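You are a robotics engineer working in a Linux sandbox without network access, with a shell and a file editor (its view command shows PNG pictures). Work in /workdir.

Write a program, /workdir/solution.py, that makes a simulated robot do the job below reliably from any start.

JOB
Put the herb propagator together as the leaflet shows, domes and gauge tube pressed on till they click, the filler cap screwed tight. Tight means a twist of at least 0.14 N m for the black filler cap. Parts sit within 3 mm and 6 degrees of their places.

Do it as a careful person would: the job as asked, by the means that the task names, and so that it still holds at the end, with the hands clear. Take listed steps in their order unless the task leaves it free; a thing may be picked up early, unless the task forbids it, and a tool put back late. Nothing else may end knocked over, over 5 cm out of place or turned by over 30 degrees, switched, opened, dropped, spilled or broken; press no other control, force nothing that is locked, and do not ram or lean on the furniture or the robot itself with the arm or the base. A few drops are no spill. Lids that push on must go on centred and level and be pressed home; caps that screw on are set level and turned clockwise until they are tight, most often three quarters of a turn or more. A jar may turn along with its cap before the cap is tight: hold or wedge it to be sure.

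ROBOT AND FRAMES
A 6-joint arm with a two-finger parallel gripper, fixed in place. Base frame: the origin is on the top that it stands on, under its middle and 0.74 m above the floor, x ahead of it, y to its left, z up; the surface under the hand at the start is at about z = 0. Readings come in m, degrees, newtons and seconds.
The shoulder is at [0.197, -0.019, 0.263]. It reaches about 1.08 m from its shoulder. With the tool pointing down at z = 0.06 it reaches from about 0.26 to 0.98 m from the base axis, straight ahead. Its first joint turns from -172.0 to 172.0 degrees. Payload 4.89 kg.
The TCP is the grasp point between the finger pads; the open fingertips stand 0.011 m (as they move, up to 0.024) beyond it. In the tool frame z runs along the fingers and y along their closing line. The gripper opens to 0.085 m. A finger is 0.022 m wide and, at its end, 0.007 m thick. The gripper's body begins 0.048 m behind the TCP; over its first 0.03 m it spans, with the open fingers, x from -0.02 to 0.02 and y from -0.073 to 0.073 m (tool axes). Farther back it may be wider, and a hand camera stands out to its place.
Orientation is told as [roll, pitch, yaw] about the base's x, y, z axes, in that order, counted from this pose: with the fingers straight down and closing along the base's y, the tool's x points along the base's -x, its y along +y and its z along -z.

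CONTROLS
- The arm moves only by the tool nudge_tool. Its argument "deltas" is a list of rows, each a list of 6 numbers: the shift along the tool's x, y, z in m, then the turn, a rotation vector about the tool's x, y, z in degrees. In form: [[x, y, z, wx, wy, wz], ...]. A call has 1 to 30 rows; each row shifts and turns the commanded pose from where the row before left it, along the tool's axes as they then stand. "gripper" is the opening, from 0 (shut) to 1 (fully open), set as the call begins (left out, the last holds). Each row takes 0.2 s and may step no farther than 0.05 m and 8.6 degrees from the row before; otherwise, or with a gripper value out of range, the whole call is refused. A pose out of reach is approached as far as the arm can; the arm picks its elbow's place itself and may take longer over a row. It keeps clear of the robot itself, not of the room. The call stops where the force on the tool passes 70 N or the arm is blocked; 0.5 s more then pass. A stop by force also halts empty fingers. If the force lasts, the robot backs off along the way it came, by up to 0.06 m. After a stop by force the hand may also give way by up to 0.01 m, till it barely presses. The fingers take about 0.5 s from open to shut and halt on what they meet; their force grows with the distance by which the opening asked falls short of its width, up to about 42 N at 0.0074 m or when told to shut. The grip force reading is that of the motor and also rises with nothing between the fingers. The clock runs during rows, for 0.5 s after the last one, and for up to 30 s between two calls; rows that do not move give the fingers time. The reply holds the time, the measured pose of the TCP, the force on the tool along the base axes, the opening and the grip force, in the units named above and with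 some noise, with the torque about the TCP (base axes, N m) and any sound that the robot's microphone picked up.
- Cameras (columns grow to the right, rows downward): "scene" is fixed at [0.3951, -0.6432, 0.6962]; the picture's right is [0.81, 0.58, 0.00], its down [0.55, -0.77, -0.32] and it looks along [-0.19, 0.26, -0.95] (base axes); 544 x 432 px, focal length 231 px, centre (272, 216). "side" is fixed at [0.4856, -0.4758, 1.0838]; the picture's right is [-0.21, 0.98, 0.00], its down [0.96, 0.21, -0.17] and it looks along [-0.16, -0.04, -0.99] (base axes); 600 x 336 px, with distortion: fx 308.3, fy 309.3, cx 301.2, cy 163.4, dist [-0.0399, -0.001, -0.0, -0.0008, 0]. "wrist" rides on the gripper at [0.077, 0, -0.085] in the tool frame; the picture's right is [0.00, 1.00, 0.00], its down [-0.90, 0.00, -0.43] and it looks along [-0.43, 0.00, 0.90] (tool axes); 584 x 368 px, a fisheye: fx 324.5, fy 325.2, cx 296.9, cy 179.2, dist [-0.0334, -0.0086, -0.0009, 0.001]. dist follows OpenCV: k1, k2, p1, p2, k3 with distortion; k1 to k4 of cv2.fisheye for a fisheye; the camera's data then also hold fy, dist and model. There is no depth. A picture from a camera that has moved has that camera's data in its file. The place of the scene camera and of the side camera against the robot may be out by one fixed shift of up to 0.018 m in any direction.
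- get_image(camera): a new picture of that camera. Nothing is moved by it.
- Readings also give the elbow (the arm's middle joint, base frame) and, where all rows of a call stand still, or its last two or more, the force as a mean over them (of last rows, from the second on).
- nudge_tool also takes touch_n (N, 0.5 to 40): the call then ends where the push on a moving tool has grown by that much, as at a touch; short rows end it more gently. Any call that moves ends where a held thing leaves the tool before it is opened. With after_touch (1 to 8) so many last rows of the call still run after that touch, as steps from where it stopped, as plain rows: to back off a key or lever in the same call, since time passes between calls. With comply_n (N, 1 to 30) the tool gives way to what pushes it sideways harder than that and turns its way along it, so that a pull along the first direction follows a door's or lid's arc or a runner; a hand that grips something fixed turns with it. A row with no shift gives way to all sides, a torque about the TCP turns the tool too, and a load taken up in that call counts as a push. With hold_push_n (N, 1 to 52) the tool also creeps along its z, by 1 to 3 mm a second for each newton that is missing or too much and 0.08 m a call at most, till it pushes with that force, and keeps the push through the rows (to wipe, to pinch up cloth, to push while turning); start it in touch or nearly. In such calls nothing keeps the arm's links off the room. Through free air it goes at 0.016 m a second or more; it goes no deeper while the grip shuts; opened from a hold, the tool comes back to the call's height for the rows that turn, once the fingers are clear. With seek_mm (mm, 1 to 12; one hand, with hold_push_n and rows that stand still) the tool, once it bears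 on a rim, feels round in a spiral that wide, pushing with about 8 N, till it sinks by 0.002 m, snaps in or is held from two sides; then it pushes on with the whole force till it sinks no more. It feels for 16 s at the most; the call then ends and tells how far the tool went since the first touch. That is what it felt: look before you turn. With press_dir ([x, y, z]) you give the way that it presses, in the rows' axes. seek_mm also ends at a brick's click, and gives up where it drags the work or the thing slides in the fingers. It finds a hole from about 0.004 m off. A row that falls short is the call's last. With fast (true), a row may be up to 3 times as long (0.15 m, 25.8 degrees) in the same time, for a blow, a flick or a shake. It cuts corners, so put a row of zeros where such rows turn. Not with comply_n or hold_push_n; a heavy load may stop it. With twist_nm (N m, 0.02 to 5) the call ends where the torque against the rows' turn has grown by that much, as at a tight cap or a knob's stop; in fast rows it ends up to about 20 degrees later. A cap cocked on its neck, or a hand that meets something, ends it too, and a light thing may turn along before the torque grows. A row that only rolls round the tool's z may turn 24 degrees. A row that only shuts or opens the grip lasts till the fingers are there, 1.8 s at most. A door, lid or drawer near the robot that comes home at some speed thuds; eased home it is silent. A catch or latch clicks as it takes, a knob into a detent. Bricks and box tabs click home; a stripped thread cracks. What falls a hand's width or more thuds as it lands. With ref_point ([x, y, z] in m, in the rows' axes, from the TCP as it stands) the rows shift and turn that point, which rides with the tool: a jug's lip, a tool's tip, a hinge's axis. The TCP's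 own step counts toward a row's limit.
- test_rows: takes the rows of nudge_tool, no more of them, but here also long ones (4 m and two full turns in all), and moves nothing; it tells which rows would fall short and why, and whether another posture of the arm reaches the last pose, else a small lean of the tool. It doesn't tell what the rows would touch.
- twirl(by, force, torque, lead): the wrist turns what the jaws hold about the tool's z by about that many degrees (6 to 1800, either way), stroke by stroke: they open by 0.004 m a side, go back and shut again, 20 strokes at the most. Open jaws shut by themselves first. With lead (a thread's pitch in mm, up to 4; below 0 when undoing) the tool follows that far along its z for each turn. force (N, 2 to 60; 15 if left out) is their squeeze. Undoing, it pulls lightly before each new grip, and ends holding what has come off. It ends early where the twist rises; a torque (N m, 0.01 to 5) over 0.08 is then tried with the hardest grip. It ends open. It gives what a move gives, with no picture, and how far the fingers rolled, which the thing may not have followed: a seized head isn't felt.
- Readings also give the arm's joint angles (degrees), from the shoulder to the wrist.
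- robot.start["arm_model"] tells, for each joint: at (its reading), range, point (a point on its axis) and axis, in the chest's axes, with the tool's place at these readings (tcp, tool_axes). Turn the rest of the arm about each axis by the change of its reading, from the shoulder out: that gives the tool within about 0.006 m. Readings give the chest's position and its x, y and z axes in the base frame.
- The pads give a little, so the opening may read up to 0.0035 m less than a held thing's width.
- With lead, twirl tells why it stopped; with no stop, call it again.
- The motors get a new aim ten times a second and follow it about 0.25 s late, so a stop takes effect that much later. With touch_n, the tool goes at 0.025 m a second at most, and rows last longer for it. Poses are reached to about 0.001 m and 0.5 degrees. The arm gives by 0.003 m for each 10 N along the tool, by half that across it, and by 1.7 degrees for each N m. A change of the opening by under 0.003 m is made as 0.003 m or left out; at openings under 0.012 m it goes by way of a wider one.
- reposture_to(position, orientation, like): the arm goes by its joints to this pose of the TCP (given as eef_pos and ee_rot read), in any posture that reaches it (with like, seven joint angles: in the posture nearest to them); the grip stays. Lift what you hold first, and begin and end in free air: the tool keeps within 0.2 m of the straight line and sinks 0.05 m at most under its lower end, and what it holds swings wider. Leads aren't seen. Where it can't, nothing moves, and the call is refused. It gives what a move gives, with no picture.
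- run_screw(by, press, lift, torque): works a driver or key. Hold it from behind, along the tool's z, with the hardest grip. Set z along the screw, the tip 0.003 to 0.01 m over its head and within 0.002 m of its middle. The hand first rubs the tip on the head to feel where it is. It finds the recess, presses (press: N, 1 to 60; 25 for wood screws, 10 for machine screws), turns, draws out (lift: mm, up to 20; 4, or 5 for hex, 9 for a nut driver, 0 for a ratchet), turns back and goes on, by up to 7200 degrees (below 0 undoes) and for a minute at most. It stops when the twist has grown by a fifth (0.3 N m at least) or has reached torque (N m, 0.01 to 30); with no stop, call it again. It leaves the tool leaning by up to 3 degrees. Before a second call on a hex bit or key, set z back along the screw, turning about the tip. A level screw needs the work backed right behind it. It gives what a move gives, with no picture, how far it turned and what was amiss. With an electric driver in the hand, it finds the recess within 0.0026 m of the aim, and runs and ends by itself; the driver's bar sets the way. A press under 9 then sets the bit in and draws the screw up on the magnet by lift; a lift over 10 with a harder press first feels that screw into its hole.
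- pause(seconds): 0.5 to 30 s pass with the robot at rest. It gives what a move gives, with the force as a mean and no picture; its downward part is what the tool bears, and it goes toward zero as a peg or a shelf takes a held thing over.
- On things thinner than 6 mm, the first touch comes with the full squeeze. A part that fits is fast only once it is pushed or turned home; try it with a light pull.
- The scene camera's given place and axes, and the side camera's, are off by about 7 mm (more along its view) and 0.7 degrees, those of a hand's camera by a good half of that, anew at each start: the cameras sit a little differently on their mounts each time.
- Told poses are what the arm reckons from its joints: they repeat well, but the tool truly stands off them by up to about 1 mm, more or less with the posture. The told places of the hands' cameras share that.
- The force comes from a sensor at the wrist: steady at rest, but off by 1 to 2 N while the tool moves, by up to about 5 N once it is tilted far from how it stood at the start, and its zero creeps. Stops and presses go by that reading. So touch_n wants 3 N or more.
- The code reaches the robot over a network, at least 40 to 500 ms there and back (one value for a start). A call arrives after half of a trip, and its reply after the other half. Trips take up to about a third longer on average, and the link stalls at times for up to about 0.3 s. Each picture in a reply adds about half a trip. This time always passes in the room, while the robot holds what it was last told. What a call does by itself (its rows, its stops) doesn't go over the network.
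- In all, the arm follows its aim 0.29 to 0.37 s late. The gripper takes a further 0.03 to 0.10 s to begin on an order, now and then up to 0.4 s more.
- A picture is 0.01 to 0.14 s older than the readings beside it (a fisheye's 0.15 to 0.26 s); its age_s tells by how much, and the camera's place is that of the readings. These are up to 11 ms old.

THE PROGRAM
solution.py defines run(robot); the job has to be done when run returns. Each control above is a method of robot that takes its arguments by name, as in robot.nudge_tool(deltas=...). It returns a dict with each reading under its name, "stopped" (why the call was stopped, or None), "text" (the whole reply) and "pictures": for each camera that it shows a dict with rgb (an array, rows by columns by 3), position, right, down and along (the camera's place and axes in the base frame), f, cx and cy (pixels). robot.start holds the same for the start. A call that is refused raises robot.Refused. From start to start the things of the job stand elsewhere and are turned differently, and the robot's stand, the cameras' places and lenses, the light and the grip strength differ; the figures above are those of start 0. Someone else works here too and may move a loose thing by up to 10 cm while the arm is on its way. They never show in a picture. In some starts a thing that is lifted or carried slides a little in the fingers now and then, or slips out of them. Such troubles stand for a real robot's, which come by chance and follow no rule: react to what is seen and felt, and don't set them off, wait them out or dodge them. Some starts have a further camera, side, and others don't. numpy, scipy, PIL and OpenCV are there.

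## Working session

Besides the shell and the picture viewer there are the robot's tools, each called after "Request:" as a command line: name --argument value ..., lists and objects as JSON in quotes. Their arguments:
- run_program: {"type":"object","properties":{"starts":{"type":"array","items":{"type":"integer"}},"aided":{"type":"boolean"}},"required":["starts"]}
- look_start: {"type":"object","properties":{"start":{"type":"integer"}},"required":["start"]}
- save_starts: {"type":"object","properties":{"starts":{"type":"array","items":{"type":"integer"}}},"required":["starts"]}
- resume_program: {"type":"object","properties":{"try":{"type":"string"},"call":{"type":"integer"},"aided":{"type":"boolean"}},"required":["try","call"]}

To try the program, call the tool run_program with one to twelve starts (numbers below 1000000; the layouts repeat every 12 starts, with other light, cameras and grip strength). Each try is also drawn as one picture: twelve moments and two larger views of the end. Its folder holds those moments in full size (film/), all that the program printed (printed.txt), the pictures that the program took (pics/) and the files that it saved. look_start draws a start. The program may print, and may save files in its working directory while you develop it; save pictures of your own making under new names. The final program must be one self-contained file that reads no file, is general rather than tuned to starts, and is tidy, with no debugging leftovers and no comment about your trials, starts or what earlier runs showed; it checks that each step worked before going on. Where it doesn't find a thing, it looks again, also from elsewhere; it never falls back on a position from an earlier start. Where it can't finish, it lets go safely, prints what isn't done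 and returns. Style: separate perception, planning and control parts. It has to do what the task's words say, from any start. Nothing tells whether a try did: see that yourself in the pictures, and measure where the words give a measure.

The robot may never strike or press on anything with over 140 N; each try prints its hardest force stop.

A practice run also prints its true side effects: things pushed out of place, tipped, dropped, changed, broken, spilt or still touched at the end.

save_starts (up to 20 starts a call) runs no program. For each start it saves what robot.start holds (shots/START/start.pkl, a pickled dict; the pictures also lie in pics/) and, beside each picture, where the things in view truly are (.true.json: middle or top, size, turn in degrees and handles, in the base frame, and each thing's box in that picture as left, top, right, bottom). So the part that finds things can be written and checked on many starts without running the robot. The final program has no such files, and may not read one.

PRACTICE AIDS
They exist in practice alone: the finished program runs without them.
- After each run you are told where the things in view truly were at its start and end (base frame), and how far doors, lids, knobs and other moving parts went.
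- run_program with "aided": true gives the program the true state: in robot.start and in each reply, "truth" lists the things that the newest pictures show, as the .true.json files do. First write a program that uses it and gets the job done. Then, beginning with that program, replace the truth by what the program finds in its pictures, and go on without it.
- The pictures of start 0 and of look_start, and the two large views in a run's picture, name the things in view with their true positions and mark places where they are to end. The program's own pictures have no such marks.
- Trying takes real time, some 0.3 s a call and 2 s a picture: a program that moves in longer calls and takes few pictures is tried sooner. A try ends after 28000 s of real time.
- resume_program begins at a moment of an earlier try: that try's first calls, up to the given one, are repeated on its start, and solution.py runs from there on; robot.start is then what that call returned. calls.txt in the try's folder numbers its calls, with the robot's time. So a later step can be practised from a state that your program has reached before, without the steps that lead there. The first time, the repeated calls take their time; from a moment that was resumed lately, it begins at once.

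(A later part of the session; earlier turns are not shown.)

```bash
cd /workdir; dev/build.sh; wc solution.py; awk 'length>120' solution.py | wc -l; cat src/1_geometry.py src/2_models.py
```

```text
  2203  13161 110473 solution.py
0
"""Assembles the herb propagator in the order of its leaflet.

The wick bar and the float go into the trough, the deck goes over them, then follow the gauge tube, the
filler cap, the three pots and their domes. Every part is found with the hand camera, measured again in
the fingers, set in by touch and checked in a picture before the next one is fetched.

Lengths are in metres and angles in degrees; a pose is a 4 x 4 matrix in the base frame.
"""
from contextlib import suppress
from dataclasses import dataclass, field, replace
from functools import cached_property, lru_cache
from itertools import chain, islice, product

import cv2
import numpy as np
from scipy.spatial.transform import Rotation

MM = 0.001


class Trouble(Exception):
    """A step did not go as planned."""


# ======================================================================================================
# Geometry
# ======================================================================================================

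def shift(x=0.0, y=0.0, z=0.0):
    pose = np.eye(4)
    pose[:3, 3] = x, y, z
    return pose


def turn(x=0.0, y=0.0, z=0.0):
    """The pose that turns by this rotation vector."""
    pose = np.eye(4)
    pose[:3, :3] = cv2.Rodrigues(np.radians([x, y, z]))[0]
    return pose


def inverse(pose):
    return np.linalg.inv(pose)


def carry(pose, points):
    return np.asarray(points) @ pose[:3, :3].T + pose[:3, 3]


def difference(start, end):
    """The shift and the rotation vector from one pose to another, in the axes of the first."""
    step = inverse(start) @ end
    return np.r_[step[:3, 3], Rotation.from_matrix(step[:3, :3]).as_rotvec(degrees=True)]


def displacement(step):
    return shift(*step[:3]) @ turn(*step[3:])


def separation(start, end):
    """The distance and the angle between two poses."""
    step = difference(start, end)
    return np.linalg.norm(step[:3]), np.linalg.norm(step[3:])


def heading(vector):
    return np.degrees(np.arctan2(vector[1], vector[0]))


def lean(pose):
    """The angle between a pose's z axis and the vertical."""
    return np.degrees(np.arccos(np.clip(pose[2, 2], -1, 1)))


def unit(vectors):
    return vectors / np.maximum(np.linalg.norm(vectors, axis=-1, keepdims=True), 1e-12)


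def segment(start, end, spacing):
    """Evenly spread points along a line, and its direction at each."""
    start, end = np.asarray(start, float), np.asarray(end, float)
    count = max(1, int(np.linalg.norm(end - start) / spacing))
    share = (np.arange(count)[:, None] + 0.5) / count
    return start + share * (end - start), np.tile(unit(end - start), (count, 1))


class Block:
    """A box between two corners, given in millimetres."""

    def __init__(self, low, high, frame=np.eye(4)):
        self.half = (np.array(high) - low) * MM / 2
        self.frame = frame @ shift(*(np.array(high) + low) * MM / 2)
        self.corners = carry(self.frame, np.array(list(product((-1, 1), repeat=3))) * self.half)
        ticks = [np.linspace(-h, h, 2 + int(h / 0.012)) for h in self.half]
        self.surface = carry(self.frame, np.array(list(product(*ticks))))

    def distance(self, points):
        excess = np.abs((points - self.frame[:3, 3]) @ self.frame[:3, :3]) - self.half
        return np.linalg.norm(np.maximum(excess, 0), axis=-1) + np.minimum(excess.max(-1), 0)

    def outline(self, eye):
        """The edges of the top face, and those against the background unless the top faces the eye."""
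        widest = np.clip(self.distance(eye) / 30, 0.0035, 0.007)
        eye = carry(inverse(self.frame), eye)
        for along, first, second in ((0, 1, 2), (1, 0, 2), (2, 0, 1)):
            for one, two in product((-1, 1), repeat=2):
                seen = one * eye[first] > self.half[first], two * eye[second] > self.half[second]
                if eye[2] > self.half[2]:
                    wanted = second == 2 and two == 1
                else:
                    wanted = seen[0] != seen[1]
                if wanted:
                    middle, reach = np.zeros(3), np.zeros(3)
                    middle[[first, second]] = one * self.half[first], two * self.half[second]
                    reach[along] = 0.85 * self.half[along]
                    spacing = min(widest, reach[along] / 5)
                    yield segment(*carry(self.frame, [middle - reach, middle + reach]), spacing)


class Lathe:
    """A solid turned about a vertical axis at x, from a counter-clockwise section (r, z) in millimetres."""

    def __init__(self, section, x=0.0, creased=False):
        self.section, self.creased = np.array(section) * MM, creased
        self.centre = np.array([x * MM, 0, 0])
        self.sides = np.roll(self.section, -1, 0) - self.section
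        self.normals = unit(self.sides[:, ::-1] * (1, -1))
        self.corners = np.concatenate([self.circle(r, z, 16)[0] for r, z in self.section if r])
        self.surface = np.concatenate([self.circle(r, z, 8)[0] for r, z in self.section if r])

    def circle(self, radius, height, count):
        angles = np.arange(count) * 2 * np.pi / count
        outward = np.stack([np.cos(angles), np.sin(angles), np.zeros(count)], 1)
        return self.centre + outward * radius + (0, 0, height), outward

    def distance(self, points):
        flat = np.stack([np.hypot(points[..., 0] - self.centre[0], points[..., 1]), points[..., 2]], -1)
        offset = flat[..., None, :] - self.section
        share = np.clip((offset * self.sides).sum(-1) / (self.sides ** 2).sum(-1), 0, 1)
        gaps = np.linalg.norm(offset - share[..., None] * self.sides, axis=-1)
        on_axis = (self.section[:, 0] == 0) & (self.sides[:, 0] == 0)
        spans = (offset[..., 1] >= 0) != (offset[..., 1] >= self.sides[:, 1])
        crossed = spans & ((offset * self.normals).sum(-1) * self.normals[:, 0] < 0)
        return gaps[..., ~on_axis].min(-1) * np.where(crossed.sum(-1) % 2, -1, 1)

    def outline(self, eye):
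        """The arcs and lines along which the surface turns away from the eye, and its creases if they show."""
        spacing = np.clip(np.linalg.norm(eye - self.centre) / 60, 0.0018, 0.0036)
        for index, (radius, height) in enumerate(self.section):
            if radius:
                points, outward = self.circle(radius, height, int(np.clip(2 * np.pi * radius / spacing, 16, 60)))
                sight = unit(eye - points)
                flat = np.stack([(sight * outward).sum(1), sight[:, 2]], 1)
                before, after = flat @ self.normals[index - 1], flat @ self.normals[index]
                wanted = (before * after < 0) & (np.minimum(abs(before), abs(after)) > 0.03)
                wanted |= self.creased & (np.minimum(before, after) > 0.1)
                yield points[wanted], np.cross((0, 0, 1), outward[wanted])
            (across, up), (out, rise) = self.normals[index], self.sides[index]
            sight = eye - self.centre
            if radius and across > 0.1 and abs(rise) > 4 * MM:
                cosine = (radius - up / across * (sight[2] - height)) / np.hypot(*sight[:2])
                for sign in (-1, 1) if abs(cosine) < 0.92 else ():
                    angle = np.arctan2(sight[1], sight[0]) + sign * np.arccos(cosine)
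                    way = np.array([np.cos(angle), np.sin(angle), 0])
                    foot = self.centre + radius * way + (0, 0, height)
                    yield segment(foot, foot + out * way + (0, 0, rise), spacing)


def disc(radius, low, high, x=0.0):
    return Lathe([(0, low), (radius, low), (radius, high), (0, high)], x)


def ring(inner, outer, low, high, x=0.0, creased=False):
    return Lathe([(inner, low), (outer, low), (outer, high), (inner, high)], x, creased)


# ======================================================================================================
# Models of the kit and of the robot
# ======================================================================================================

WOOD, PALE, DARK, GREEN, BLUE, YELLOW, ORANGE, RED, HIDDEN = range(9)
TOOL_DOWN = turn(y=180)


@dataclass(eq=False)
class Shape:
    """What is known of one kind of thing, in its own frame: z up, the origin under its middle."""
    solids: list                                    # what the hand can meet and the eye cannot see through
    paint: list = ()                                # (convex solid, its colours), the key colour first
    edges: list = ()                                # solids whose outline shows sharply
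    bands: list = ()                                # (radius, height) of dark lines round the axis
    spin: int = 1                                   # in how many ways it looks alike about z; 0 if round
    rests: list = field(default_factory=list)       # other turns in which it can lie still
    fallen: object = None                           # a shape with its paint and edges then, if others show

    @cached_property
    def corners(self):
        return np.concatenate([solid.corners for solid in self.solids])

    @cached_property
    def middle(self):
        return (self.corners.min(0) + self.corners.max(0)) / 2

    @cached_property
    def radius(self):
        return np.linalg.norm(self.corners - self.middle, axis=1).max()

    @cached_property
    def surface(self):
        return np.concatenate([solid.surface for solid in self.solids])

    @cached_property
    def likenesses(self):
        """The turns about z that leave it unchanged."""
        count = self.spin or 24
        return [turn(z=360 * index / count) for index in range(count)]

    def seen_at(self, pose):
        return self.fallen if self.fallen and lean(pose) > 45 else self

    def resting(self, attitude, x, y, floor=0.0):
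        """Its pose when it lies in this attitude with its middle over (x, y)."""
        middle = carry(attitude, self.middle)
        return shift(x - middle[0], y - middle[1], floor - carry(attitude, self.corners)[:, 2].min()) @ attitude


@dataclass(eq=False)
class Thing:
    name: str
    shape: Shape
    pose: np.ndarray = None

    @property
    def middle(self):
        return carry(self.pose, self.shape.middle)

    def distance(self, points, within=0.06):
        """The signed distance of points from it; only a lower bound where they are further than within."""
        gaps = np.linalg.norm(points - self.middle, axis=-1) - self.shape.radius
        near = gaps < within
        if near.any():
            local = carry(inverse(self.pose), points[near])
            gaps[near] = np.min([solid.distance(local) for solid in self.shape.solids], 0)
        return gaps


def least_distance(points, things):
    return min(thing.distance(points).min() for thing in things)


RING_PLACES = {ORANGE: -100.5, YELLOW: -28.5, BLUE: 43.5}
COLLAR_PLACE, NECK_PLACE = 106.5, -140.0


def trough_shape():
    body, neck = Block((-175, -52.5, 0), (175, 52.5, 56.6)), ring(10.8, 14, 56.6, 70.2, NECK_PLACE)
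    walls = [Block((-175, -52.5, 0), (175, 52.5, 5)), Block((-175, -52.5, 0), (-110, 52.5, 56.6)),
             Block((166, -52.5, 0), (175, 52.5, 56.6)), Block((159, -52.5, 0), (175, 52.5, 46)),
             Block((-175, 44.5, 0), (175, 52.5, 56.6)), Block((-175, 36.5, 0), (175, 52.5, 46)),
             Block((-175, -52.5, 0), (175, -44.5, 56.6)), Block((-175, -52.5, 0), (175, -36.5, 46))]
    return Shape(walls + [neck], [(body, (GREEN,)), (neck, ())], [body, neck])


def deck_shape():
    plate, collar = Block((-137, -42.5, 0), (137, 42.5, 5.6)), ring(6, 8.8, 5.6, 16, COLLAR_PLACE)
    rings = {colour: ring(24.1, 27.6, 5.6, 19, x) for colour, x in RING_PLACES.items()}
    paint = [(plate, (PALE,))] + [(solid, (colour,)) for colour, solid in rings.items()]
    paint += [(disc(23, 19, 19.1, x), ()) for x in RING_PLACES.values()]
    return Shape([plate, collar, *rings.values()], paint, [plate, *rings.values()])


def wick_shape():
    bar, felt = Block((-95, -17, 0), (95, 17, 12)), Block((-94, -16.1, 12), (94, 16.1, 18.4))
    top, underside = Block((-94, -16.1, 18), (94, 16.1, 18.4)), Block((-95, -17, -0.4), (95, 17, 0), turn(x=180))
    paint = [(top, (PALE,)), (felt, (PALE, DARK)), (bar, (DARK,))]
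    return Shape([bar, felt], paint, [felt], spin=2, rests=[turn(x=90), turn(x=180)],
                 fallen=Shape([bar, felt], paint[::-1], [felt, underside]))


def float_shape():
    body, stem = disc(14.8, 0, 14.8), disc(2.9, 14.8, 66)
    return Shape([body, stem], [(body, (RED,)), (stem, (RED, ORANGE))], [body, stem], spin=0,
                 rests=[turn(y=90), turn(y=103)])


def tube_shape():
    body = Lathe([(0, 0), (12.3, 0), (12.3, 46), (9.2, 50), (0, 50)])
    return Shape([body], [(body, (PALE, DARK))], [body], [(12.4, 22.5), (12.4, 42.5)], spin=0, rests=[turn(y=90)])


def cap_shape():
    body = disc(17.8, 0, 16)
    return Shape([body], [(body, (DARK,))], [body], spin=0, rests=[turn(y=90)])


def pot_shape(colour):
    cone = Lathe([(0, 0), (17.7, 0), (24.3, 40.4), (0, 40.4)])
    band, soil = ring(25.4, 28, 40.4, 52.4, creased=True), disc(25.4, 40.4, 45)
    paint = [(cone, (colour,)), (band, (colour,)), (disc(23, 52.4, 52.5), (DARK, PALE, GREEN))]
    herbs = Lathe([(0, 45), (13, 45), (13, 62), (7, 66), (0, 66)])
    return Shape([cone, band, soil, herbs], paint, [cone, band], spin=0, rests=[turn(y=75.4), turn(y=146)])


def dome_shape():
    body = Lathe([(0, 0), (23, 0), (27.8, 5.7), (26.3, 37), (6, 51), (0, 51)])
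    knob = Lathe([(0, 51), (6.8, 51), (6.8, 60.3), (6.2, 62), (0, 62)])
    return Shape([body, knob], [(body, (PALE,)), (knob, (GREEN,))], [body, knob], spin=0,
                 rests=[turn(y=92), turn(y=113)])


def leaflet_shape():
    """The easel, with its origin under the middle of the sheet's foot and x toward the reader."""
    sheet = Block((-305, -210, -3), (0, 210, 0), turn(y=60))
    back = [Block((-195, -210, 0), (-75, 210, 130)), Block((-195, -210, 0), (-130, 210, 230))]
    return Shape([sheet] + back, [(sheet, ())], [sheet])


def leaflet_marks():
    """Points on and round the sheet's lower end, with the materials that show there."""
    def on_sheet(places):
        return carry(turn(y=60), [(-up * MM, along * MM, 0) for up, along in places])

    width = range(-200, 201, 20)
    return [(on_sheet(product((10,), width)), (PALE,)),
            (on_sheet(product((30, 60, 90, 120), width)), (PALE, GREEN, DARK)),
            (on_sheet([(65, -160), (55, -130), (35, -75), (25, -45), *product((30, 47, 64), (14, 36))]), (GREEN,)),
            (np.array([(0.01, along * MM, 0) for along in width]), (WOOD,)),
            (on_sheet(product((5, 15, 25, 35), (-222, 222))), (WOOD,))]


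def stand_shape():
    plate, pedestal = Block((-128, -218, 68), (153, 133, 102)), disc(115, 0, 70)
    column = Lathe([(0, 100), (80, 100), (65, 160), (65, 340), (0, 340)], 60)
    return Shape([plate, pedestal, column])


TROUGH, DECK, WICK, FLOAT = trough_shape(), deck_shape(), wick_shape(), float_shape()
TUBE, CAP, DOME, LEAFLET = tube_shape(), cap_shape(), dome_shape(), leaflet_shape()
CAP_OVER = shift(z=0.016) @ turn(y=180)                             # turns the cap over in its place
POTS = {colour: pot_shape(colour) for colour in RING_PLACES}
PARTS = (WICK, FLOAT, DECK, TUBE, CAP, DOME, *POTS.values())
WALL = Shape([Block((-260, -1000, 0), (-210, 1000, 1000))])         # in the easel's frame, which backs onto it
STAND = [Thing("stand", stand_shape(), np.eye(4)), Thing("pole", Shape([disc(26, 100, 1000)]), shift(-0.08, -0.167))]

FULL_OPENING = 0.085
CAMERA_IN_TOOL = shift(0.077, 0, -0.085) @ turn(y=-25.5) @ turn(z=90)


def camera_place(tool):
    return carry(tool, CAMERA_IN_TOOL[:3, 3])


def fingertip(opening):
    """How far the fingertips stand beyond the TCP."""
    return np.sqrt(0.0575 ** 2 - (opening / 2 - 0.0057) ** 2) - 0.033


@lru_cache(maxsize=None)
def hand_balls(opening):
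    """Balls (x, y, z, radius) that fill the gripper, in the tool frame."""
    half, tip = opening / 2, fingertip(opening)
    swing = np.arcsin(0.037 / 0.0575) - np.arcsin((half - 0.0057) / 0.0575) - np.radians(11)
    knuckle, heel = (half + 0.0075, tip - 0.0445), (half + 0.0255, tip - 0.051)
    driver = (0.0306 + 0.032 * np.cos(swing), -0.0835 + 0.032 * np.sin(swing))
    links = [((half + 0.004, tip - 0.004), (half + 0.004, tip - 0.034), 0.007, 0.004),
             ((half + 0.001, tip - 0.001), (half + 0.007, tip - 0.001), 0.010, 0.001),
             ((half + 0.008, tip - 0.014), (half + 0.010, tip - 0.036), 0.006, 0.005),
             (knuckle, heel, 0.007, 0.007), (heel, driver, 0.007, 0.008), (knuckle, (0.0132, -0.0775), 0.013, 0.007)]
    balls = []
    for start, end, breadth, radius in links:
        for y, z in np.linspace(start, end, 2 + int(np.hypot(*np.subtract(end, start)) / 0.009)):
            balls += [(x, side * y, z, radius) for x in (-breadth, 0, breadth) for side in (-1, 1)]
    return np.array(balls)


WRIST_BALLS = np.array([(0, 0, -0.103, 0.042), (0, 0, -0.14, 0.045), (0, 0, -0.185, 0.048),
                        (0.085, 0, -0.092, 0.024), (0.055, 0, -0.105, 0.015)]
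                       + [(-0.04, y, z, 0.02) for y in (-0.01, 0.01) for z in (-0.072, -0.105)])
```

```bash
cd /workdir; sed -n 1,340p src/3_perception.py
```

```text
# ======================================================================================================
# Perception
# ======================================================================================================

# Each material spans a line, from pale to deep, in the plane of log(R / G) and log(G / B).
HUES = {WOOD: ((0.135, 0.18), (0.27, 0.48)), PALE: ((-0.07, -0.08), (0.05, 0.07)),
        GREEN: ((-0.12, 0.09), (-0.65, 0.4)), BLUE: ((-0.22, -0.17), (-0.6, -0.35)),
        YELLOW: ((0.1, 0.31), (0.3, 1.6)), ORANGE: ((0.36, 0.28), (0.7, 1.3)), RED: ((0.5, 0.12), (1.4, 0.7))}
WOOD_HUE = np.float32([0.18, 0.25])
PLAN_PIXEL, PLAN_REACH = 0.002, 0.8
MOUNT_SPREAD = (0.004, 0.004, 0.005, 0.4, 0.4, 0.3)
LEAST_SUPPORT = 0.37                # the share of its outline that must meet an edge for a thing to count as seen
SURE_SUPPORT = 0.65                 # and the share that leaves no doubt about its place


def classify_colours(rgb):
    """Names the material at each pixel, with the wooden top as the reference for cast and brightness."""
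    log = np.log(cv2.GaussianBlur(rgb.astype(np.float32), (0, 0), 0.7) + 8)
    hue, light = log[..., :2] - log[..., 1:], log.mean(2)
    woody = (hue[..., 0] > 0.08) & (hue[..., 0] < 0.32) & (hue[..., 1] > np.maximum(0.13, 0.9 * hue[..., 0]))
    woody &= light > 4.55
    wood, level = (np.median(hue[woody], 0), np.median(light[woody])) if woody.mean() > 0.02 else (WOOD_HUE, 5.0)
    white = (wood - WOOD_HUE) / 2
    for radius in (0.09, 0.05):
        near = (np.linalg.norm(hue - white, axis=2) < radius) & (light > level - 0.2)
        white = (hue[near].sum(0) + 200 * white) / (near.sum() + 200)
    hue = np.float32((hue - white) * np.clip(np.linalg.norm(WOOD_HUE) / np.linalg.norm(wood - white), 0.85, 1.2))
    gaps = []
    for pale, deep in np.float32(list(HUES.values())):
        share = np.clip((hue - pale) @ (deep - pale) / ((deep - pale) ** 2).sum(), 0, 1)
        gaps.append(((hue - pale - share[..., None] * (deep - pale)) ** 2).sum(2))
    labels = np.uint8(list(HUES))[np.argmin(gaps, 0)]
    # Sheen bleaches the wood, so grey is told from it by the warmth of the wood nearby.
    warmth = hue @ unit(WOOD_HUE)
    plain = (labels == WOOD) | (labels == PALE)
    bare = np.float32(plain & (warmth > 0.1))
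    nearby = (cv2.blur(warmth * bare, (61, 61)) + 0.003) / (cv2.blur(bare, (61, 61)) + 0.01)
    labels[plain] = np.where(warmth > np.minimum(0.55 * nearby, 0.155), WOOD, PALE)[plain]
    labels[(labels == PALE) & (light < level - 0.3)] = DARK
    labels[plain & (light < level - 0.9)] = DARK
    return labels


class View:
    """A picture and the camera that took it. The camera's axes are right, down and along."""

    def __init__(self, picture, mount=np.eye(4), opening=None):
        self.picture, self.mount, self.opening = picture, mount, opening
        self.height, self.width = picture["rgb"].shape[:2]
        self.told = shift(*picture["position"])
        axes = np.array([picture[name] for name in ("right", "down", "along")]).T
        self.told[:3, :3] = Rotation.from_matrix(axes).as_matrix()

    def remount(self, mount):
        self.mount = mount
        for derived in ("plan", "blind"):
            self.__dict__.pop(derived, None)

    @property
    def camera(self):
        return self.told @ self.mount

    @property
    def eye(self):
        return self.camera[:3, 3]

    def project(self, points):
        """The pixels of points; those behind the camera land far outside the picture."""
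        x, y, z = np.moveaxis(carry(inverse(self.camera), points), -1, 0)
        lens, off_axis = self.picture.get("dist"), np.maximum(np.hypot(x, y), 1e-9)
        if self.picture.get("model") == "fisheye":
            angle = np.arctan2(off_axis, z)
            radius = angle * np.polyval([*lens[3::-1], 1], angle ** 2)
        else:
            radius = off_axis / np.maximum(z, 1e-6)
            if lens is not None:
                radius = radius * np.polyval([lens[4], lens[1], lens[0], 1], np.minimum(radius, 2) ** 2)
        scale = np.where(z > 0.1 * off_axis, radius, 10) / off_axis
        focal = self.picture["f"], self.picture.get("fy", self.picture["f"])
        return np.stack([x * scale, y * scale], -1) * focal + (self.picture["cx"], self.picture["cy"])

    @cached_property
    def blind(self):
        """The pixels that show the fingers or the picture's border."""
        mask = np.ones((self.height, self.width), np.uint8)
        mask[3:-3, 3:-3] = 0
        if self.opening is not None:
            balls = hand_balls(round(self.opening, 3))
            centres = carry(self.told @ inverse(CAMERA_IN_TOOL), balls[:, :3])
            sizes = 1.3 * balls[:, 3] * self.picture["f"] / np.linalg.norm(centres - self.eye, axis=1) + 3
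            for (column, row), size in zip(self.project(centres), sizes):
                cv2.circle(mask, (int(column), int(row)), int(size), 1, -1)
        return mask

    def cover(self, thing):
        """Leaves out what a thing hides in this picture, so that it does not matter where it goes later."""
        outline = self.project(carry(thing.pose, thing.shape.surface)).clip(-2000, 2000)
        cv2.fillConvexPoly(self.blind, cv2.convexHull(outline.round().astype(np.int32)), 1)

    def shows(self, points):
        column, row = np.moveaxis(self.project(points).round().astype(int), -1, 0)
        return self.blind[row.clip(0, self.height - 1), column.clip(0, self.width - 1)] == 0

    @cached_property
    def tones(self):
        lab = cv2.cvtColor(self.picture["rgb"].astype(np.float32) / 255, cv2.COLOR_RGB2Lab)
        return cv2.GaussianBlur(lab, (0, 0), 0.7) * np.float32([1, 2, 2])

    @cached_property
    def plan(self):
        return Plan(self)


class Plan:
    """A picture's materials, cast onto the table top as seen from the camera."""

    def __init__(self, view):
        self.eye = view.eye.copy()
        reach = min(PLAN_REACH, 2.6 * self.eye[2])
        self.origin = self.eye[:2] - reach
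        ticks = np.arange(0, 2 * reach, PLAN_PIXEL)
        x, y = np.meshgrid(self.origin[0] + ticks, self.origin[1] + ticks)
        pixels = view.project(np.stack([x, y, 0 * x], -1)).astype(np.float32)
        labels = np.where(view.blind, HIDDEN, classify_colours(view.picture["rgb"])).astype(np.uint8)
        self.labels = cv2.remap(labels, pixels, None, cv2.INTER_NEAREST, borderValue=HIDDEN)

    def cast(self, points):
        """The plan's pixels behind points."""
        drop = self.eye[2] / np.maximum(self.eye[2] - points[..., 2:], 0.12 * self.eye[2])
        return (self.eye[:2] + (points[..., :2] - self.eye[:2]) * drop - self.origin) / PLAN_PIXEL

    def at(self, labels, points):
        """The materials that are seen at a table of points."""
        return cv2.remap(labels, np.float32(self.cast(points)), None, cv2.INTER_NEAREST, borderValue=HIDDEN)

    def place(self, pixel, height):
        """The point at this height that is seen against a pixel of the plan."""
        ground = self.origin + np.asarray(pixel) * PLAN_PIXEL
        return ground + (self.eye[:2] - ground) * height / self.eye[2]

    def patches(self, things):
        """The outline and the colours of each piece of these things."""
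        for thing in things:
            for solid, colours in thing.shape.paint or [(solid, ()) for solid in thing.shape.solids]:
                yield cv2.convexHull(self.cast(carry(thing.pose, solid.corners)).round().astype(np.int32)), colours

    def without(self, known, beneath):
        """The materials, hidden where known things cover them and where those beneath show their own colours."""
        labels, own = self.labels.copy(), np.zeros_like(self.labels)
        for hull, colours in self.patches(beneath):
            cv2.fillConvexPoly(own, hull, sum(1 << colour for colour in colours))
        labels[(own >> labels) & 1 > 0] = HIDDEN
        for hull, _ in self.patches(known):
            cv2.fillConvexPoly(labels, hull, HIDDEN)
            cv2.polylines(labels, [hull], True, HIDDEN, 3)
        return labels


def sights_of(views, known, beneath=()):
    """Each view's plan, and those of its materials that nothing else accounts for."""
    return [(view.plan, view.plan.without(known, beneath)) for view in views]


def window(labels, low, size):
    """A part of a plan, hidden where it runs over the border."""
    move = np.float32([[1, 0, -low[0]], [0, 1, -low[1]]])
    return cv2.warpAffine(labels, move, tuple(map(int, size)), flags=cv2.INTER_NEAREST, borderValue=HIDDEN)


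def match_colours(plan, labels, shape, pose, reach):
    """Slides the shape's coloured silhouette over the plan. Returns the best agreement (0 to 1) and pose."""
    stride = 1 + int(shape.radius / 0.07)
    pieces = [(carry(pose, solid.corners), colours) for solid, colours in shape.seen_at(pose).paint]
    height, key_colours = pieces[0][0][:, 2].mean(), pieces[0][1]
    pieces.sort(key=lambda piece: piece[0][:, 2].mean() - 0.01 * np.linalg.norm(piece[0].mean(0) - plan.eye))
    hulls = [plan.cast(corners) / stride for corners, _ in pieces]
    low = np.floor(np.min([hull.min(0) for hull in hulls], 0)) - 5
    size = (np.max([hull.max(0) for hull in hulls], 0) - low + 6).astype(int)
    groups = list({colours for _, colours in pieces})
    drawing = np.zeros(size[::-1], np.uint8)
    for hull, (_, colours) in zip(hulls, pieces):
        points = cv2.convexHull(((hull - low) * 8).round().astype(np.int32))
        cv2.fillConvexPoly(drawing, points, 1 + groups.index(colours), shift=3)
    body = np.uint8(drawing > 0)
    surround = cv2.dilate(body, np.ones((9, 9))) - cv2.dilate(body, np.ones((3, 3)))
    slack = int(reach / PLAN_PIXEL / stride) + 1
    seen = window(labels, (low - slack) * stride, (size + 2 * slack) * stride)[::stride, ::stride]
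    visible = np.float32(seen != HIDDEN)

    def share(values, mask, doubt):
        """The mean of the values under the mask; hidden pixels count a little, at the doubtful value."""
        mask = np.float32(mask)
        known = cv2.matchTemplate(visible, mask, cv2.TM_CCORR)
        unknown = 0.35 * (mask.sum() - known)
        return (cv2.matchTemplate(np.float32(values), mask, cv2.TM_CCORR) + doubt * unknown) / (known + unknown)

    masks = [(colours, drawing == 1 + index) for index, colours in enumerate(groups) if colours]
    masks = [(colours, mask) for colours, mask in masks if mask.sum() > 3]
    inside = np.average([share(np.isin(seen, colours), mask, 0.0) for colours, mask in masks], 0,
                        [mask.sum() ** 0.25 for _, mask in masks])
    apart = np.where(seen == WOOD, 1.0, 0.5) * ~np.isin(seen, (*key_colours, HIDDEN))
    scores = inside * share(apart, surround, 0.6)
    row, column = np.unravel_index(scores.argmax(), scores.shape)
    offset = (np.array([column, row]) - slack) * stride * PLAN_PIXEL * (1 - height / plan.eye[2])
    return float(scores[row, column]), shift(*offset) @ pose


def best_of(matches):
    """Of pairs (score, pose), the one with the highest score."""
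    return max(matches, key=lambda match: match[0], default=(0.0, None))


def match_turned(plan, labels, shape, attitude, place, reach, floor=0.0):
    """The best match of a shape that lies near a place, over all its headings."""
    if shape.spin == 0 and lean(attitude) < 1:
        _, pose = match_colours(plan, labels, shape, shape.resting(attitude, *place, floor), reach)
        return match_colours(plan, labels, shape, pose, 0.3 * shape.radius)
    step = 10 if shape.radius > 0.07 else 15
    best = best_of(match_colours(plan, labels, shape, shape.resting(turn(z=angle) @ attitude, *place, floor), reach)
                   for angle in range(0, 360 // max(shape.spin, 1), step))
    for angle in (step / 2, step / 4, step / 8):
        centre = shift(*carry(best[1], shape.middle))
        turned = [centre @ turn(z=sign * angle) @ inverse(centre) @ best[1] for sign in (-1, 0, 1)]
        best = best_of(match_colours(plan, labels, shape, pose, 0.15 * shape.radius) for pose in turned)
    return best


def colour_spots(plan, labels, shape, pose, count):
    """Places where the key colour of a shape that lies like this stands out in a patch of about its size."""
    solid, colours = shape.seen_at(pose).paint[0]
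    spread = np.sqrt(np.prod(np.ptp(solid.corners, axis=0)[:2])) / PLAN_PIXEL / 2 / 2.5
    mask = cv2.resize(np.float32(labels == colours[0]), None, fx=0.5, fy=0.5, interpolation=cv2.INTER_AREA)
    strength = cv2.GaussianBlur(mask, (0, 0), spread) - cv2.GaussianBlur(mask, (0, 0), 2.2 * spread)
    peaks = np.argwhere((strength == cv2.dilate(strength, np.ones((int(3 * spread) | 1,) * 2))) & (strength > 0.05))
    peaks = peaks[np.argsort(-strength[tuple(peaks.T)])]
    height = carry(pose, solid.corners)[:, 2].mean()
    return [plan.place(2 * peak[::-1] + 0.5, height) for peak in peaks[:count]]


def colour_agreement(sights, shape, pose):
    """How well the plans bear out a shape at a pose (0 to 1), the near and clear ones counting most."""
    points, scores, weights = carry(pose, shape.surface), [0.0], [1e-3]
    for plan, labels in sights:
        shown = np.mean(plan.at(labels, points[None]) != HIDDEN)
        if shown > 0.2:
            scores.append(match_colours(plan, labels, shape, pose, 0.006 + 0.03 * shape.radius)[0])
            weights.append(shown ** 2 / np.sum((plan.eye - points.mean(0)) ** 2))
    return np.average(scores, weights=weights)


def one_for_each_place(shape, matches):
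    """The best of the matches (agreement, pose) at each place, the best first."""
    found = []
    for agreement, pose in sorted(matches, key=lambda match: -match[0]):
        middle = carry(pose, shape.middle)
        if all(np.linalg.norm(middle - carry(other, shape.middle)) > shape.radius for _, other in found):
            found.append((agreement, pose))
    return found


def detect(sights, shape, attitude, near=None, reach=np.inf, floor=0.0):
    """Matches (agreement, pose) of a shape that lies in an attitude, the best first and one for each place."""
    matches = []
    for plan, labels in sights:
        spots = colour_spots(plan, labels, shape, shape.resting(attitude, 0, 0, floor), 20)
        spots = [spot for spot in spots if near is None or np.linalg.norm(spot - near[:2]) < reach + shape.radius]
        for spot in spots[:3 if shape.radius > 0.12 else 8]:
            score, pose = match_turned(plan, labels, shape, attitude, spot, 0.75 * shape.radius, floor)
            if score > 0.15:
                matches.append((colour_agreement(sights, shape, pose), pose))
    return one_for_each_place(shape, matches)


def triangulate(sights, shape, pose, reach):
    """Shifts a pose to where the lines of sight onto its best matches meet; returns (agreement, pose)."""
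    middle, normal, pull = carry(pose, shape.middle), 0.002 * np.eye(3), np.zeros(3)
    for plan, labels in sights:
        score, matched = match_colours(plan, labels, shape, pose, reach)
        sight = unit(carry(matched, shape.middle) - plan.eye)
        across = score ** 2 * (np.eye(3) - np.outer(sight, sight))
        normal, pull = normal + across, pull + across @ (plan.eye - middle)
    pose = shift(*np.linalg.solve(normal, pull)) @ pose
    pose = shift(z=max(0.0, -carry(pose, shape.corners)[:, 2].min())) @ pose
    return colour_agreement(sights, shape, pose), pose


def match_askew(sights, shape, pose):
    """The best match (agreement, pose) that is reached from a pose by turning and shifting it every way."""
    best, middle = triangulate(sights, shape, pose, 0.04), shift(*shape.middle)
    for angle in (30, 15, 15, 7, 4):
        for axis, sign in product(np.eye(3)[:3 if shape.spin else 2], (1, -1)):
            turned = best[1] @ middle @ turn(*sign * angle * axis) @ inverse(middle)
            best = best_of([best, triangulate(sights, shape, turned, 0.015)])
    return best


def detect_askew(sights, shape, near, reach):
    """Matches (agreement, pose) of a shape that may lie at any height and slant, the best first."""
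    starts = []
    for attitude, floor in product([turn(y=slant) for slant in (0, 25, 50)] + shape.rests, (0.01, 0.05)):
        starts += detect(sights, shape, attitude, near, reach, floor)[:2]
    starts.sort(key=lambda match: -match[0])
    return sorted((match_askew(sights, shape, pose) for _, pose in starts[:6]), key=lambda match: -match[0])


def lying_round(sights, shape, pose):
    """Poses near one that fit the colours, one for each way in which the shape can lie and point."""
    middle = shift(*carry(pose, shape.middle))
    return [triangulate(sights, shape, middle @ turn(z=angle) @ rest @ shift(*-shape.middle), 0.03)[1]
            for rest, angle in product(shape.rests, range(0, 360, 30))]


def tipped(shape, pose):
    """A pose, and others that are tipped a little from it round the shape's last painted piece."""
    pivot = shift(*shape.paint[-1][0].corners.mean(0))
    tips = [(angle, 0) for angle in (0, 15, -15, 30, -30)] if shape.spin else product((0, 25, -25), repeat=2)
    return [pose @ pivot @ turn(*tip) @ inverse(pivot) for tip in tips]


def detect_leaflet(sights):
    """The best match (agreement, pose) of the easel, whose foot is a straight pale edge on the wood."""
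    poses = [np.eye(4)]
    for plan, labels in sights:
        border = np.uint8(labels == PALE) & cv2.dilate(np.uint8(labels == WOOD), np.ones((5, 5)))
        lines = cv2.HoughLinesP(border, 1, np.radians(0.5), 50, minLineLength=50, maxLineGap=10)
        lines = () if lines is None else plan.origin + PLAN_PIXEL * lines.reshape(-1, 2, 2)
        for ends in sorted(lines, key=lambda line: -np.linalg.norm(line[1] - line[0]))[:60]:
            for side in (90, -90):
                foot = shift(*ends.mean(0)) @ turn(z=heading(ends[1] - ends[0]) + side)
                poses += [foot @ shift(y=along) for along in np.arange(-0.17, 0.17, 0.008)]
    poses, scores = np.array(poses), 1.0
    for marks, colours in leaflet_marks():
        points = np.einsum("pij,mj->pmi", poses[:, :3, :3], marks) + poses[:, None, :3, 3]
        seen = np.hstack([plan.at(labels, points) for plan, labels in sights])
        right, shown = np.isin(seen, colours).sum(1), (seen != HIDDEN).sum(1)
        scores = scores * (right + 0.1 * len(marks)) / (shown + 0.4 * len(marks))
    return scores.max() ** 0.5, poses[scores.argmax()]
```

```bash
cd /workdir; sed -n 341,670p src/3_perception.py
```

```text
class Top:
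    """What is known of the table top. A wall can look like its wood, so it is only trusted where things stood."""

    def __init__(self, views=()):
        self.plans, self.extent = {view.plan for view in views}, np.zeros((1, 1, 2), np.float32)

    def note(self, views):
        self.plans.update(view.plan for view in views)

    def extend(self, thing):
        """Takes in the ground on which a thing stands."""
        corners = carry(thing.pose, thing.shape.solids[0].corners)
        feet = corners[corners[:, 2] < corners[:, 2].min() + 0.005, :2]
        self.extent = cv2.convexHull(np.float32(np.vstack([self.extent[:, 0], feet])))

    def depth(self, spot):
        """How far a spot lies within the trusted ground; below 0 outside it."""
        return cv2.pointPolygonTest(self.extent, (float(spot[0]), float(spot[1])), True)

    def bareness_under(self, points):
        """Under what share of the points bare wood has been seen."""
        seen = np.array([plan.at(plan.labels, points[None] * (1, 1, 0))[0] for plan in self.plans])
        return (seen == WOOD).any(0).mean()

    def bareness(self, spot, radius):
        """How much of the square round a spot is bare."""
        ticks = np.linspace(-0.8, 0.8, 7) * radius
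        return self.bareness_under(np.array(list(product(spot[0] + ticks, spot[1] + ticks, [0]))))


def cap_pose_by_mouth(view, pose):
    """The cap's pose, turned over if need be: its open face is dark within the rim. None if no face shows."""
    facing = unit(carry(inverse(pose), view.eye) - CAP.middle)[2]
    if abs(facing) < 0.3:
        return None
    circles = [carry(pose, CAP.solids[0].circle(radius * MM, 0.016 * (facing > 0), 24)[0]) for radius in (12.5, 16)]
    tones = cv2.remap(view.tones, np.float32(view.project(circles)), None, cv2.INTER_LINEAR)
    within, rim = np.median(tones[..., 0], 1)
    return pose @ CAP_OVER if (within < 0.55 * rim) == (facing > 0) else pose


def in_sight(points, eye, things):
    """Which points no thing hides from the eye."""
    steps = np.r_[np.arange(1.5, 20, 1.5), np.arange(20, 100, 4), np.arange(100, 400, 12)] * MM
    lengths = np.linalg.norm(eye - points, axis=1)
    rays = points[:, None] + np.minimum(steps, lengths[:, None])[..., None] * unit(eye - points)[:, None]
    free = np.ones(len(points), bool)
    for thing in things:
        free[free] = thing.distance(rays[free], 0.0).min(1, initial=1.0) > -0.4 * MM
    return free


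class Trace:
    """How strongly a picture shows an edge at each offset across points of a thing's predicted outline."""
    STEP = 0.5

    def __init__(self, view, thing, others, reach):
        eye = carry(inverse(thing.pose), view.eye)
        lines = [line for solid in thing.shape.seen_at(thing.pose).edges for line in solid.outline(eye)]
        edge_count = sum(len(points) for points, _ in lines)
        for radius, height in thing.shape.bands:
            points, outward = thing.shape.solids[0].circle(radius * MM, height * MM, 40)
            facing = (unit(eye - points) * outward).sum(1) > 0.25
            lines.append((points[facing], np.cross((0, 0, 1), outward[facing])))
        points = carry(thing.pose, np.concatenate([points for points, _ in lines]))
        ways = np.concatenate([ways for _, ways in lines]) @ thing.pose[:3, :3].T
        wanted = view.shows(points) & (abs((unit(view.eye - points) * ways).sum(1)) < 0.94)
        wanted[wanted] = in_sight(points[wanted], view.eye, [thing] + [other for other in others if other is not thing])
        self.points, self.is_band = points[wanted], (np.arange(len(points)) >= edge_count)[wanted]
        pixels = view.project(self.points)
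        along = unit(view.project(self.points + 1e-4 * ways[wanted]) - pixels)
        across = along[:, ::-1] * (-1, 1)
        self.gradient = np.stack([((view.project(self.points + step) - pixels) * across).sum(1) / 1e-5
                                  for step in 1e-5 * np.eye(3)], 1)
        self.offsets = np.arange(-reach, reach + self.STEP, self.STEP)
        self.strength = np.zeros((len(pixels), len(self.offsets)))
        if len(pixels):
            self.measure(view, pixels, along, across)

    def measure(self, view, pixels, along, across):
        offsets = np.r_[self.offsets[0] - self.STEP * np.arange(4, 0, -1), self.offsets,
                        self.offsets[-1] + self.STEP * np.arange(1, 5)]
        grid = pixels[:, None] + offsets[:, None] * across[:, None]
        tones = np.mean([cv2.remap(view.tones, np.float32(grid + step * along[:, None]), None, cv2.INTER_CUBIC,
                                   borderMode=cv2.BORDER_REPLICATE) for step in (-2, -1, 0, 1, 2)], 0)
        steps = np.linalg.norm(tones[:, 6:-2] - tones[:, 2:-6], axis=2)
        dips = np.maximum(np.minimum(tones[:, 8:, 0], tones[:, :-8, 0]) - tones[:, 4:-4, 0], 0)
        self.strength = np.where(self.is_band[:, None], 2 * dips, steps)

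    def jacobian(self, frame):
        """How many pixels each point moves across its edge as the thing shifts and turns in this frame."""
        torque = np.cross(self.points - frame[:3, 3], self.gradient) * np.radians(1)
        return np.hstack([self.gradient @ frame[:3, :3], torque @ frame[:3, :3]])


def solve_edges(traces, jacobian, spread, used):
    """The step that lays the outlines onto the pictures' edges, and which of their points then meet one.

    spread is how far each unknown may be off, and used how far it has been moved already.
    """
    offsets, strength = traces[0].offsets, np.concatenate([trace.strength for trace in traces])
    votes = strength ** 2 / (strength ** 2 + 8.0 ** 2)
    rows, random = np.arange(len(strength)), np.random.default_rng(0)
    scaled, step = jacobian * spread, np.zeros(len(spread))
    used = used / np.maximum(spread, 1e-12)
    width = min(1.0, 0.6 * offsets[-1] / max(np.sqrt((scaled ** 2).sum(1).mean()), 1e-9))
    for narrowing in (1.0, 0.5, 0.25):
        trials = step + width * narrowing * np.vstack([0 * step, random.normal(size=(600, len(step)))])
        columns = ((trials @ scaled.T - offsets[0]) / Trace.STEP).round().astype(int)
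        gains = votes[rows, columns.clip(0, len(offsets) - 1)] * ((columns >= 0) & (columns < len(offsets)))
        step = trials[(gains.sum(1) - 0.004 * len(rows) * ((trials + used) ** 2).sum(1)).argmax()]
    before, peak, after = strength[:, :-2], strength[:, 1:-1], strength[:, 2:]
    is_peak = (peak >= before) & (peak > after) & (peak > 3.0)
    places = offsets[1:-1] + Trace.STEP * 0.5 * (before - after) / np.minimum(before - 2 * peak + after, -1e-6)
    for scale in (1.5, 1.0, 0.7, 0.5, 0.5):
        misses = places - (scaled @ step)[:, None]
        trust = is_peak * votes[:, 1:-1] / (1 + (misses / scale) ** 2) ** 2
        chosen = trust.argmax(1)
        miss, weight = misses[rows, chosen] * is_peak[rows, chosen], trust[rows, chosen]
        normal = scaled.T @ (scaled * weight[:, None]) + np.eye(len(step))
        step = step + np.linalg.solve(normal, scaled.T @ (weight * miss) - step - used)
    gradient = np.concatenate([trace.gradient for trace in traces])
    tolerance = np.maximum(1.1, 0.35 * MM * np.linalg.norm(gradient, axis=1))
    return step * spread, is_peak[rows, chosen] & (abs(miss) < tolerance)


def support_of(thing, traces, agrees):
    """The share of the outlines in sight that met an edge; less for a long thing whose ends are not there."""
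    support = agrees.sum() / (len(agrees) + 4)
    lengthwise = (unit(np.concatenate([trace.gradient for trace in traces])) @ thing.pose[:3, 0]) ** 2
    ends = (lengthwise @ agrees + support) / (lengthwise.sum() + 1)
    return min(support, 1.5 * ends) if thing.shape.spin else support


@dataclass
class Group:
    """Things that move as one, and how far they may be off along and about the axes of a frame."""
    things: list
    frame: np.ndarray
    spread: tuple


def fit_edges(views, groups, others, reaches, mount_spread=(0,) * 6):
    """Moves the groups, and if asked the camera on its mount, onto the edges that the views show.

    Each round searches a reach in pixels. Returns how well the edges support the outcome.
    """
    spread = np.concatenate([group.spread for group in groups] + [mount_spread]).astype(float)
    used = np.zeros(len(spread))
    for reach in reaches:
        traces, blocks = [], []
        for view, (index, group) in product(views, enumerate(groups)):
            for thing in group.things:
                trace = Trace(view, thing, others, reach)
                block = np.zeros((len(trace.points), len(spread)))
                block[:, 6 * index:6 * index + 6] = trace.jacobian(group.frame)
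                block[:, -6:] = -trace.jacobian(view.camera)
                traces.append(trace)
                blocks.append(block)
        if sum(map(len, blocks)) < 8:
            return 0.0
        step, agrees = solve_edges(traces, np.vstack(blocks), spread, used)
        used += step
        for index, group in enumerate(groups):
            move = group.frame @ displacement(step[6 * index:6 * index + 6]) @ inverse(group.frame)
            group.frame = move @ group.frame
            for thing in group.things:
                thing.pose = move @ thing.pose
        for view in views:
            if any(mount_spread):
                view.remount(view.mount @ displacement(step[-6:]))
    return support_of(groups[0].things[0], traces, agrees)


def on_level(shifted, turned):
    """The spread of a thing that can only slide and turn on what it stands on."""
    return shifted, shifted, 0, 0, 0, turned


def any_way(shape):
    """The spread of a thing that may be off a little in every way."""
    return (0.004,) * 3 + (min(8, 0.4 / shape.radius),) * 3


@dataclass
class Guess:
    """How things may have moved since they were last seen."""
    spread: tuple                   # along and about level axes
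    reaches: tuple                  # in pixels, round by round
    handicap: float = 0.0           # by how much it must fit better than a smaller move


STANDING = [Guess(on_level(0.0006, 0.3), (4, 3)), Guess(on_level(0.0025, 1.5), (16, 6, 3), 0.15)]
IN_PLAY = [Guess(on_level(0.0006, 0.15), (4, 3)), Guess(on_level(0.0018, 0.5), (14, 6, 3), 0.08)]
SNUG = [Guess(on_level(0.0004, 0.1), (3, 3))]
ASKEW = STANDING + [Guess((0.003, 0.003, 0.003, 4, 4, 2), (20, 8, 3), 0.2)]
HELD = [Guess((0.0001, 0.0004, 0.0006, 0.25, 0.1, 0.3), (6, 3)),
        Guess((0.0001, 0.0004, 0.004, 0.25, 0.1, 0.3), (24, 6, 3), 0.08),
        Guess((0.002, 0.0005, 0.003, 0.5, 3, 0.7), (14, 6, 3), 0.24),
        Guess((0.009, 0.001, 0.009, 1.5, 9, 2), (40, 14, 6, 3), 0.33)]


class Scene:
    """Where everything stands, as far as the pictures have shown."""

    def __init__(self):
        self.mount = np.eye(4)                      # how the hand camera sits off its told place
        self.things = list(STAND)
        self.assembly = {}                          # the trough and all in it, each with what it sits on
        self.top = Top()

    def others(self, *things):
        return [other for other in self.things if other.pose is not None and other not in things]

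    def neighbours(self, part, within):
        """The loose parts that come within a distance of a part, the nearest first."""
        points = carry(part.pose, part.shape.surface)
        gaps = {other: other.distance(points, within).min() for other in self.others(part, *self.assembly)}
        return [other for other in sorted(gaps, key=gaps.get) if gaps[other] < within and other.shape in PARTS]

    def with_riders(self, thing):
        """A thing and all that sits on it."""
        return [thing, *chain(*(self.with_riders(part) for part, base in self.assembly.items() if base is thing))]

    def fit(self, views, things, spread, frame, reaches):
        """Lays things that move as one onto their edges; returns the share of the outline that met one."""
        return fit_edges(views, [Group(things, frame, spread)], self.others(), reaches)

    def settle(self, views, things, guesses, frame=None):
        """Follows things that move as one by the guess that best explains the views; returns its rating."""
        before, best, poses = [thing.pose for thing in things], -1.0, None
        frame = shift(*things[0].middle) if frame is None else frame
        for guess in guesses:
            if best < 0.95 - guess.handicap:
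                rating = self.fit(views, things, guess.spread, frame, guess.reaches) - guess.handicap
                if rating > best:
                    best, poses = rating, [thing.pose for thing in things]
                set_poses(things, before)
        set_poses(things, poses if best > LEAST_SUPPORT else before)
        return best

    def follow_assembly(self, views, base):
        """Follows the assembly as a whole, then the deck within its play, and last the base of the next part."""
        whole = list(self.assembly)
        support = self.settle(views, whole, STANDING)
        decked = [part for deck in whole if deck.shape is DECK for part in self.with_riders(deck)]
        if decked and support > LEAST_SUPPORT:
            self.settle(views, [thing for thing in whole if thing not in decked], IN_PLAY)
            self.settle(views, decked, IN_PLAY)
            if base in decked[1:]:
                self.settle(views, self.with_riders(base), SNUG)
        return support

    def calibrate(self, far, near, trough):
        """Finds how the camera sits on the hand, and which way the trough points, from views all round it."""
        results = []
        for pose in (trough.pose, trough.pose @ turn(z=180)):
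            trough.pose = pose
            far[0].remount(self.mount)
            for views in (far, far + near, far + near):
                for view in views:
                    view.remount(far[0].mount)
                support = fit_edges(views, [Group([trough], trough.pose, on_level(0.006, 1))], self.others(),
                                    (16, 8, 3), MOUNT_SPREAD)
            results.append((support, trough.pose, far[0].mount))
        support, trough.pose, self.mount = max(results, key=lambda result: result[0])
        for view in far + near:
            view.remount(self.mount)
        return support

    def search(self, views, part, attitudes, reach=np.inf):
        """The best match (score, pose) of a part on the top, by its colours and then by its edges."""
        others, floor = self.others(part), 0.0
        if part in self.assembly:
            others, floor = self.others(*self.assembly), part.pose[2, 3]
        sights = sights_of(views, others)
        self.top.note(views)
        near, poses = (part.middle, [part.pose]) if reach < np.inf else (None, [])
        for attitude in attitudes:
            matches = detect(sights, part.shape, attitude, near, reach, floor)
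            poses += [pose for agreement, pose in matches[:3] if agreement > max(0.2, 0.6 * matches[0][0])]
        spread = on_level(0.005, min(8, 0.3 / part.shape.radius))
        return best_of(matches_by_edges(views, sights, part.shape, poses, spread, others))

    def search_assembly(self, views):
        """Finds the trough anew, with all that is in it: by the deck if that is on, and then by every edge."""
        things, before = list(self.assembly), [thing.pose for thing in self.assembly]
        key = next((thing for thing in things if thing.shape is DECK), things[0])
        move = self.search(views, key, [np.eye(4)], 0.15)[1] @ inverse(key.pose)
        set_poses(things, [move @ pose for pose in before])
        if self.settle(views, things, STANDING) < LEAST_SUPPORT:
            set_poses(things, before)

    def search_askew(self, views, part, reach):
        """The best match (score, pose) of a part that may lean on other things or lie on them."""
        def fits(poses):
            matches = matches_by_edges(views, sights, shape, poses, any_way(shape), others)
            return [(score, pose) for score, pose in matches
                    if least_distance(carry(pose, shape.surface), others) > -0.005]

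        def best_from(poses):
            best = best_of(fits(poses))
            return best_of([best] + fits(tipped(shape, best[1]))) if best[0] else best

        shape, others = part.shape, self.others(part)
        beneath = [other for other in others if other.shape is TROUGH or other.shape in PARTS]
        sights = sights_of(views, [other for other in others if other not in beneath], beneath)
        matches = detect_askew(sights, shape, part.middle, reach)
        best = best_from(pose for _, pose in matches[:4])
        for _, pose in one_for_each_place(shape, matches)[:3]:
            if best[0] < 0.65:
                best = best_of([best, best_from(lying_round(sights, shape, pose))])
        return best


def matches_by_edges(views, sights, shape, poses, spread, others):
    """Lays a shape onto its edges from each of these poses, also end for end; yields (score, pose)."""
    for pose in poses:
        centre = shift(*carry(pose, shape.middle))
        for end_for_end in (0, 180) if shape.spin == 1 or lean(pose) > 45 else (0,):
            trial = Thing("", shape, centre @ turn(z=end_for_end) @ inverse(centre) @ pose)
            support = fit_edges(views, [Group([trial], centre, spread)], others, (14, 6, 3))
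            yield np.sqrt(support * colour_agreement(sights, shape, trial.pose)), trial.pose


def set_poses(things, poses):
    for thing, pose in zip(things, poses):
        thing.pose = pose
```

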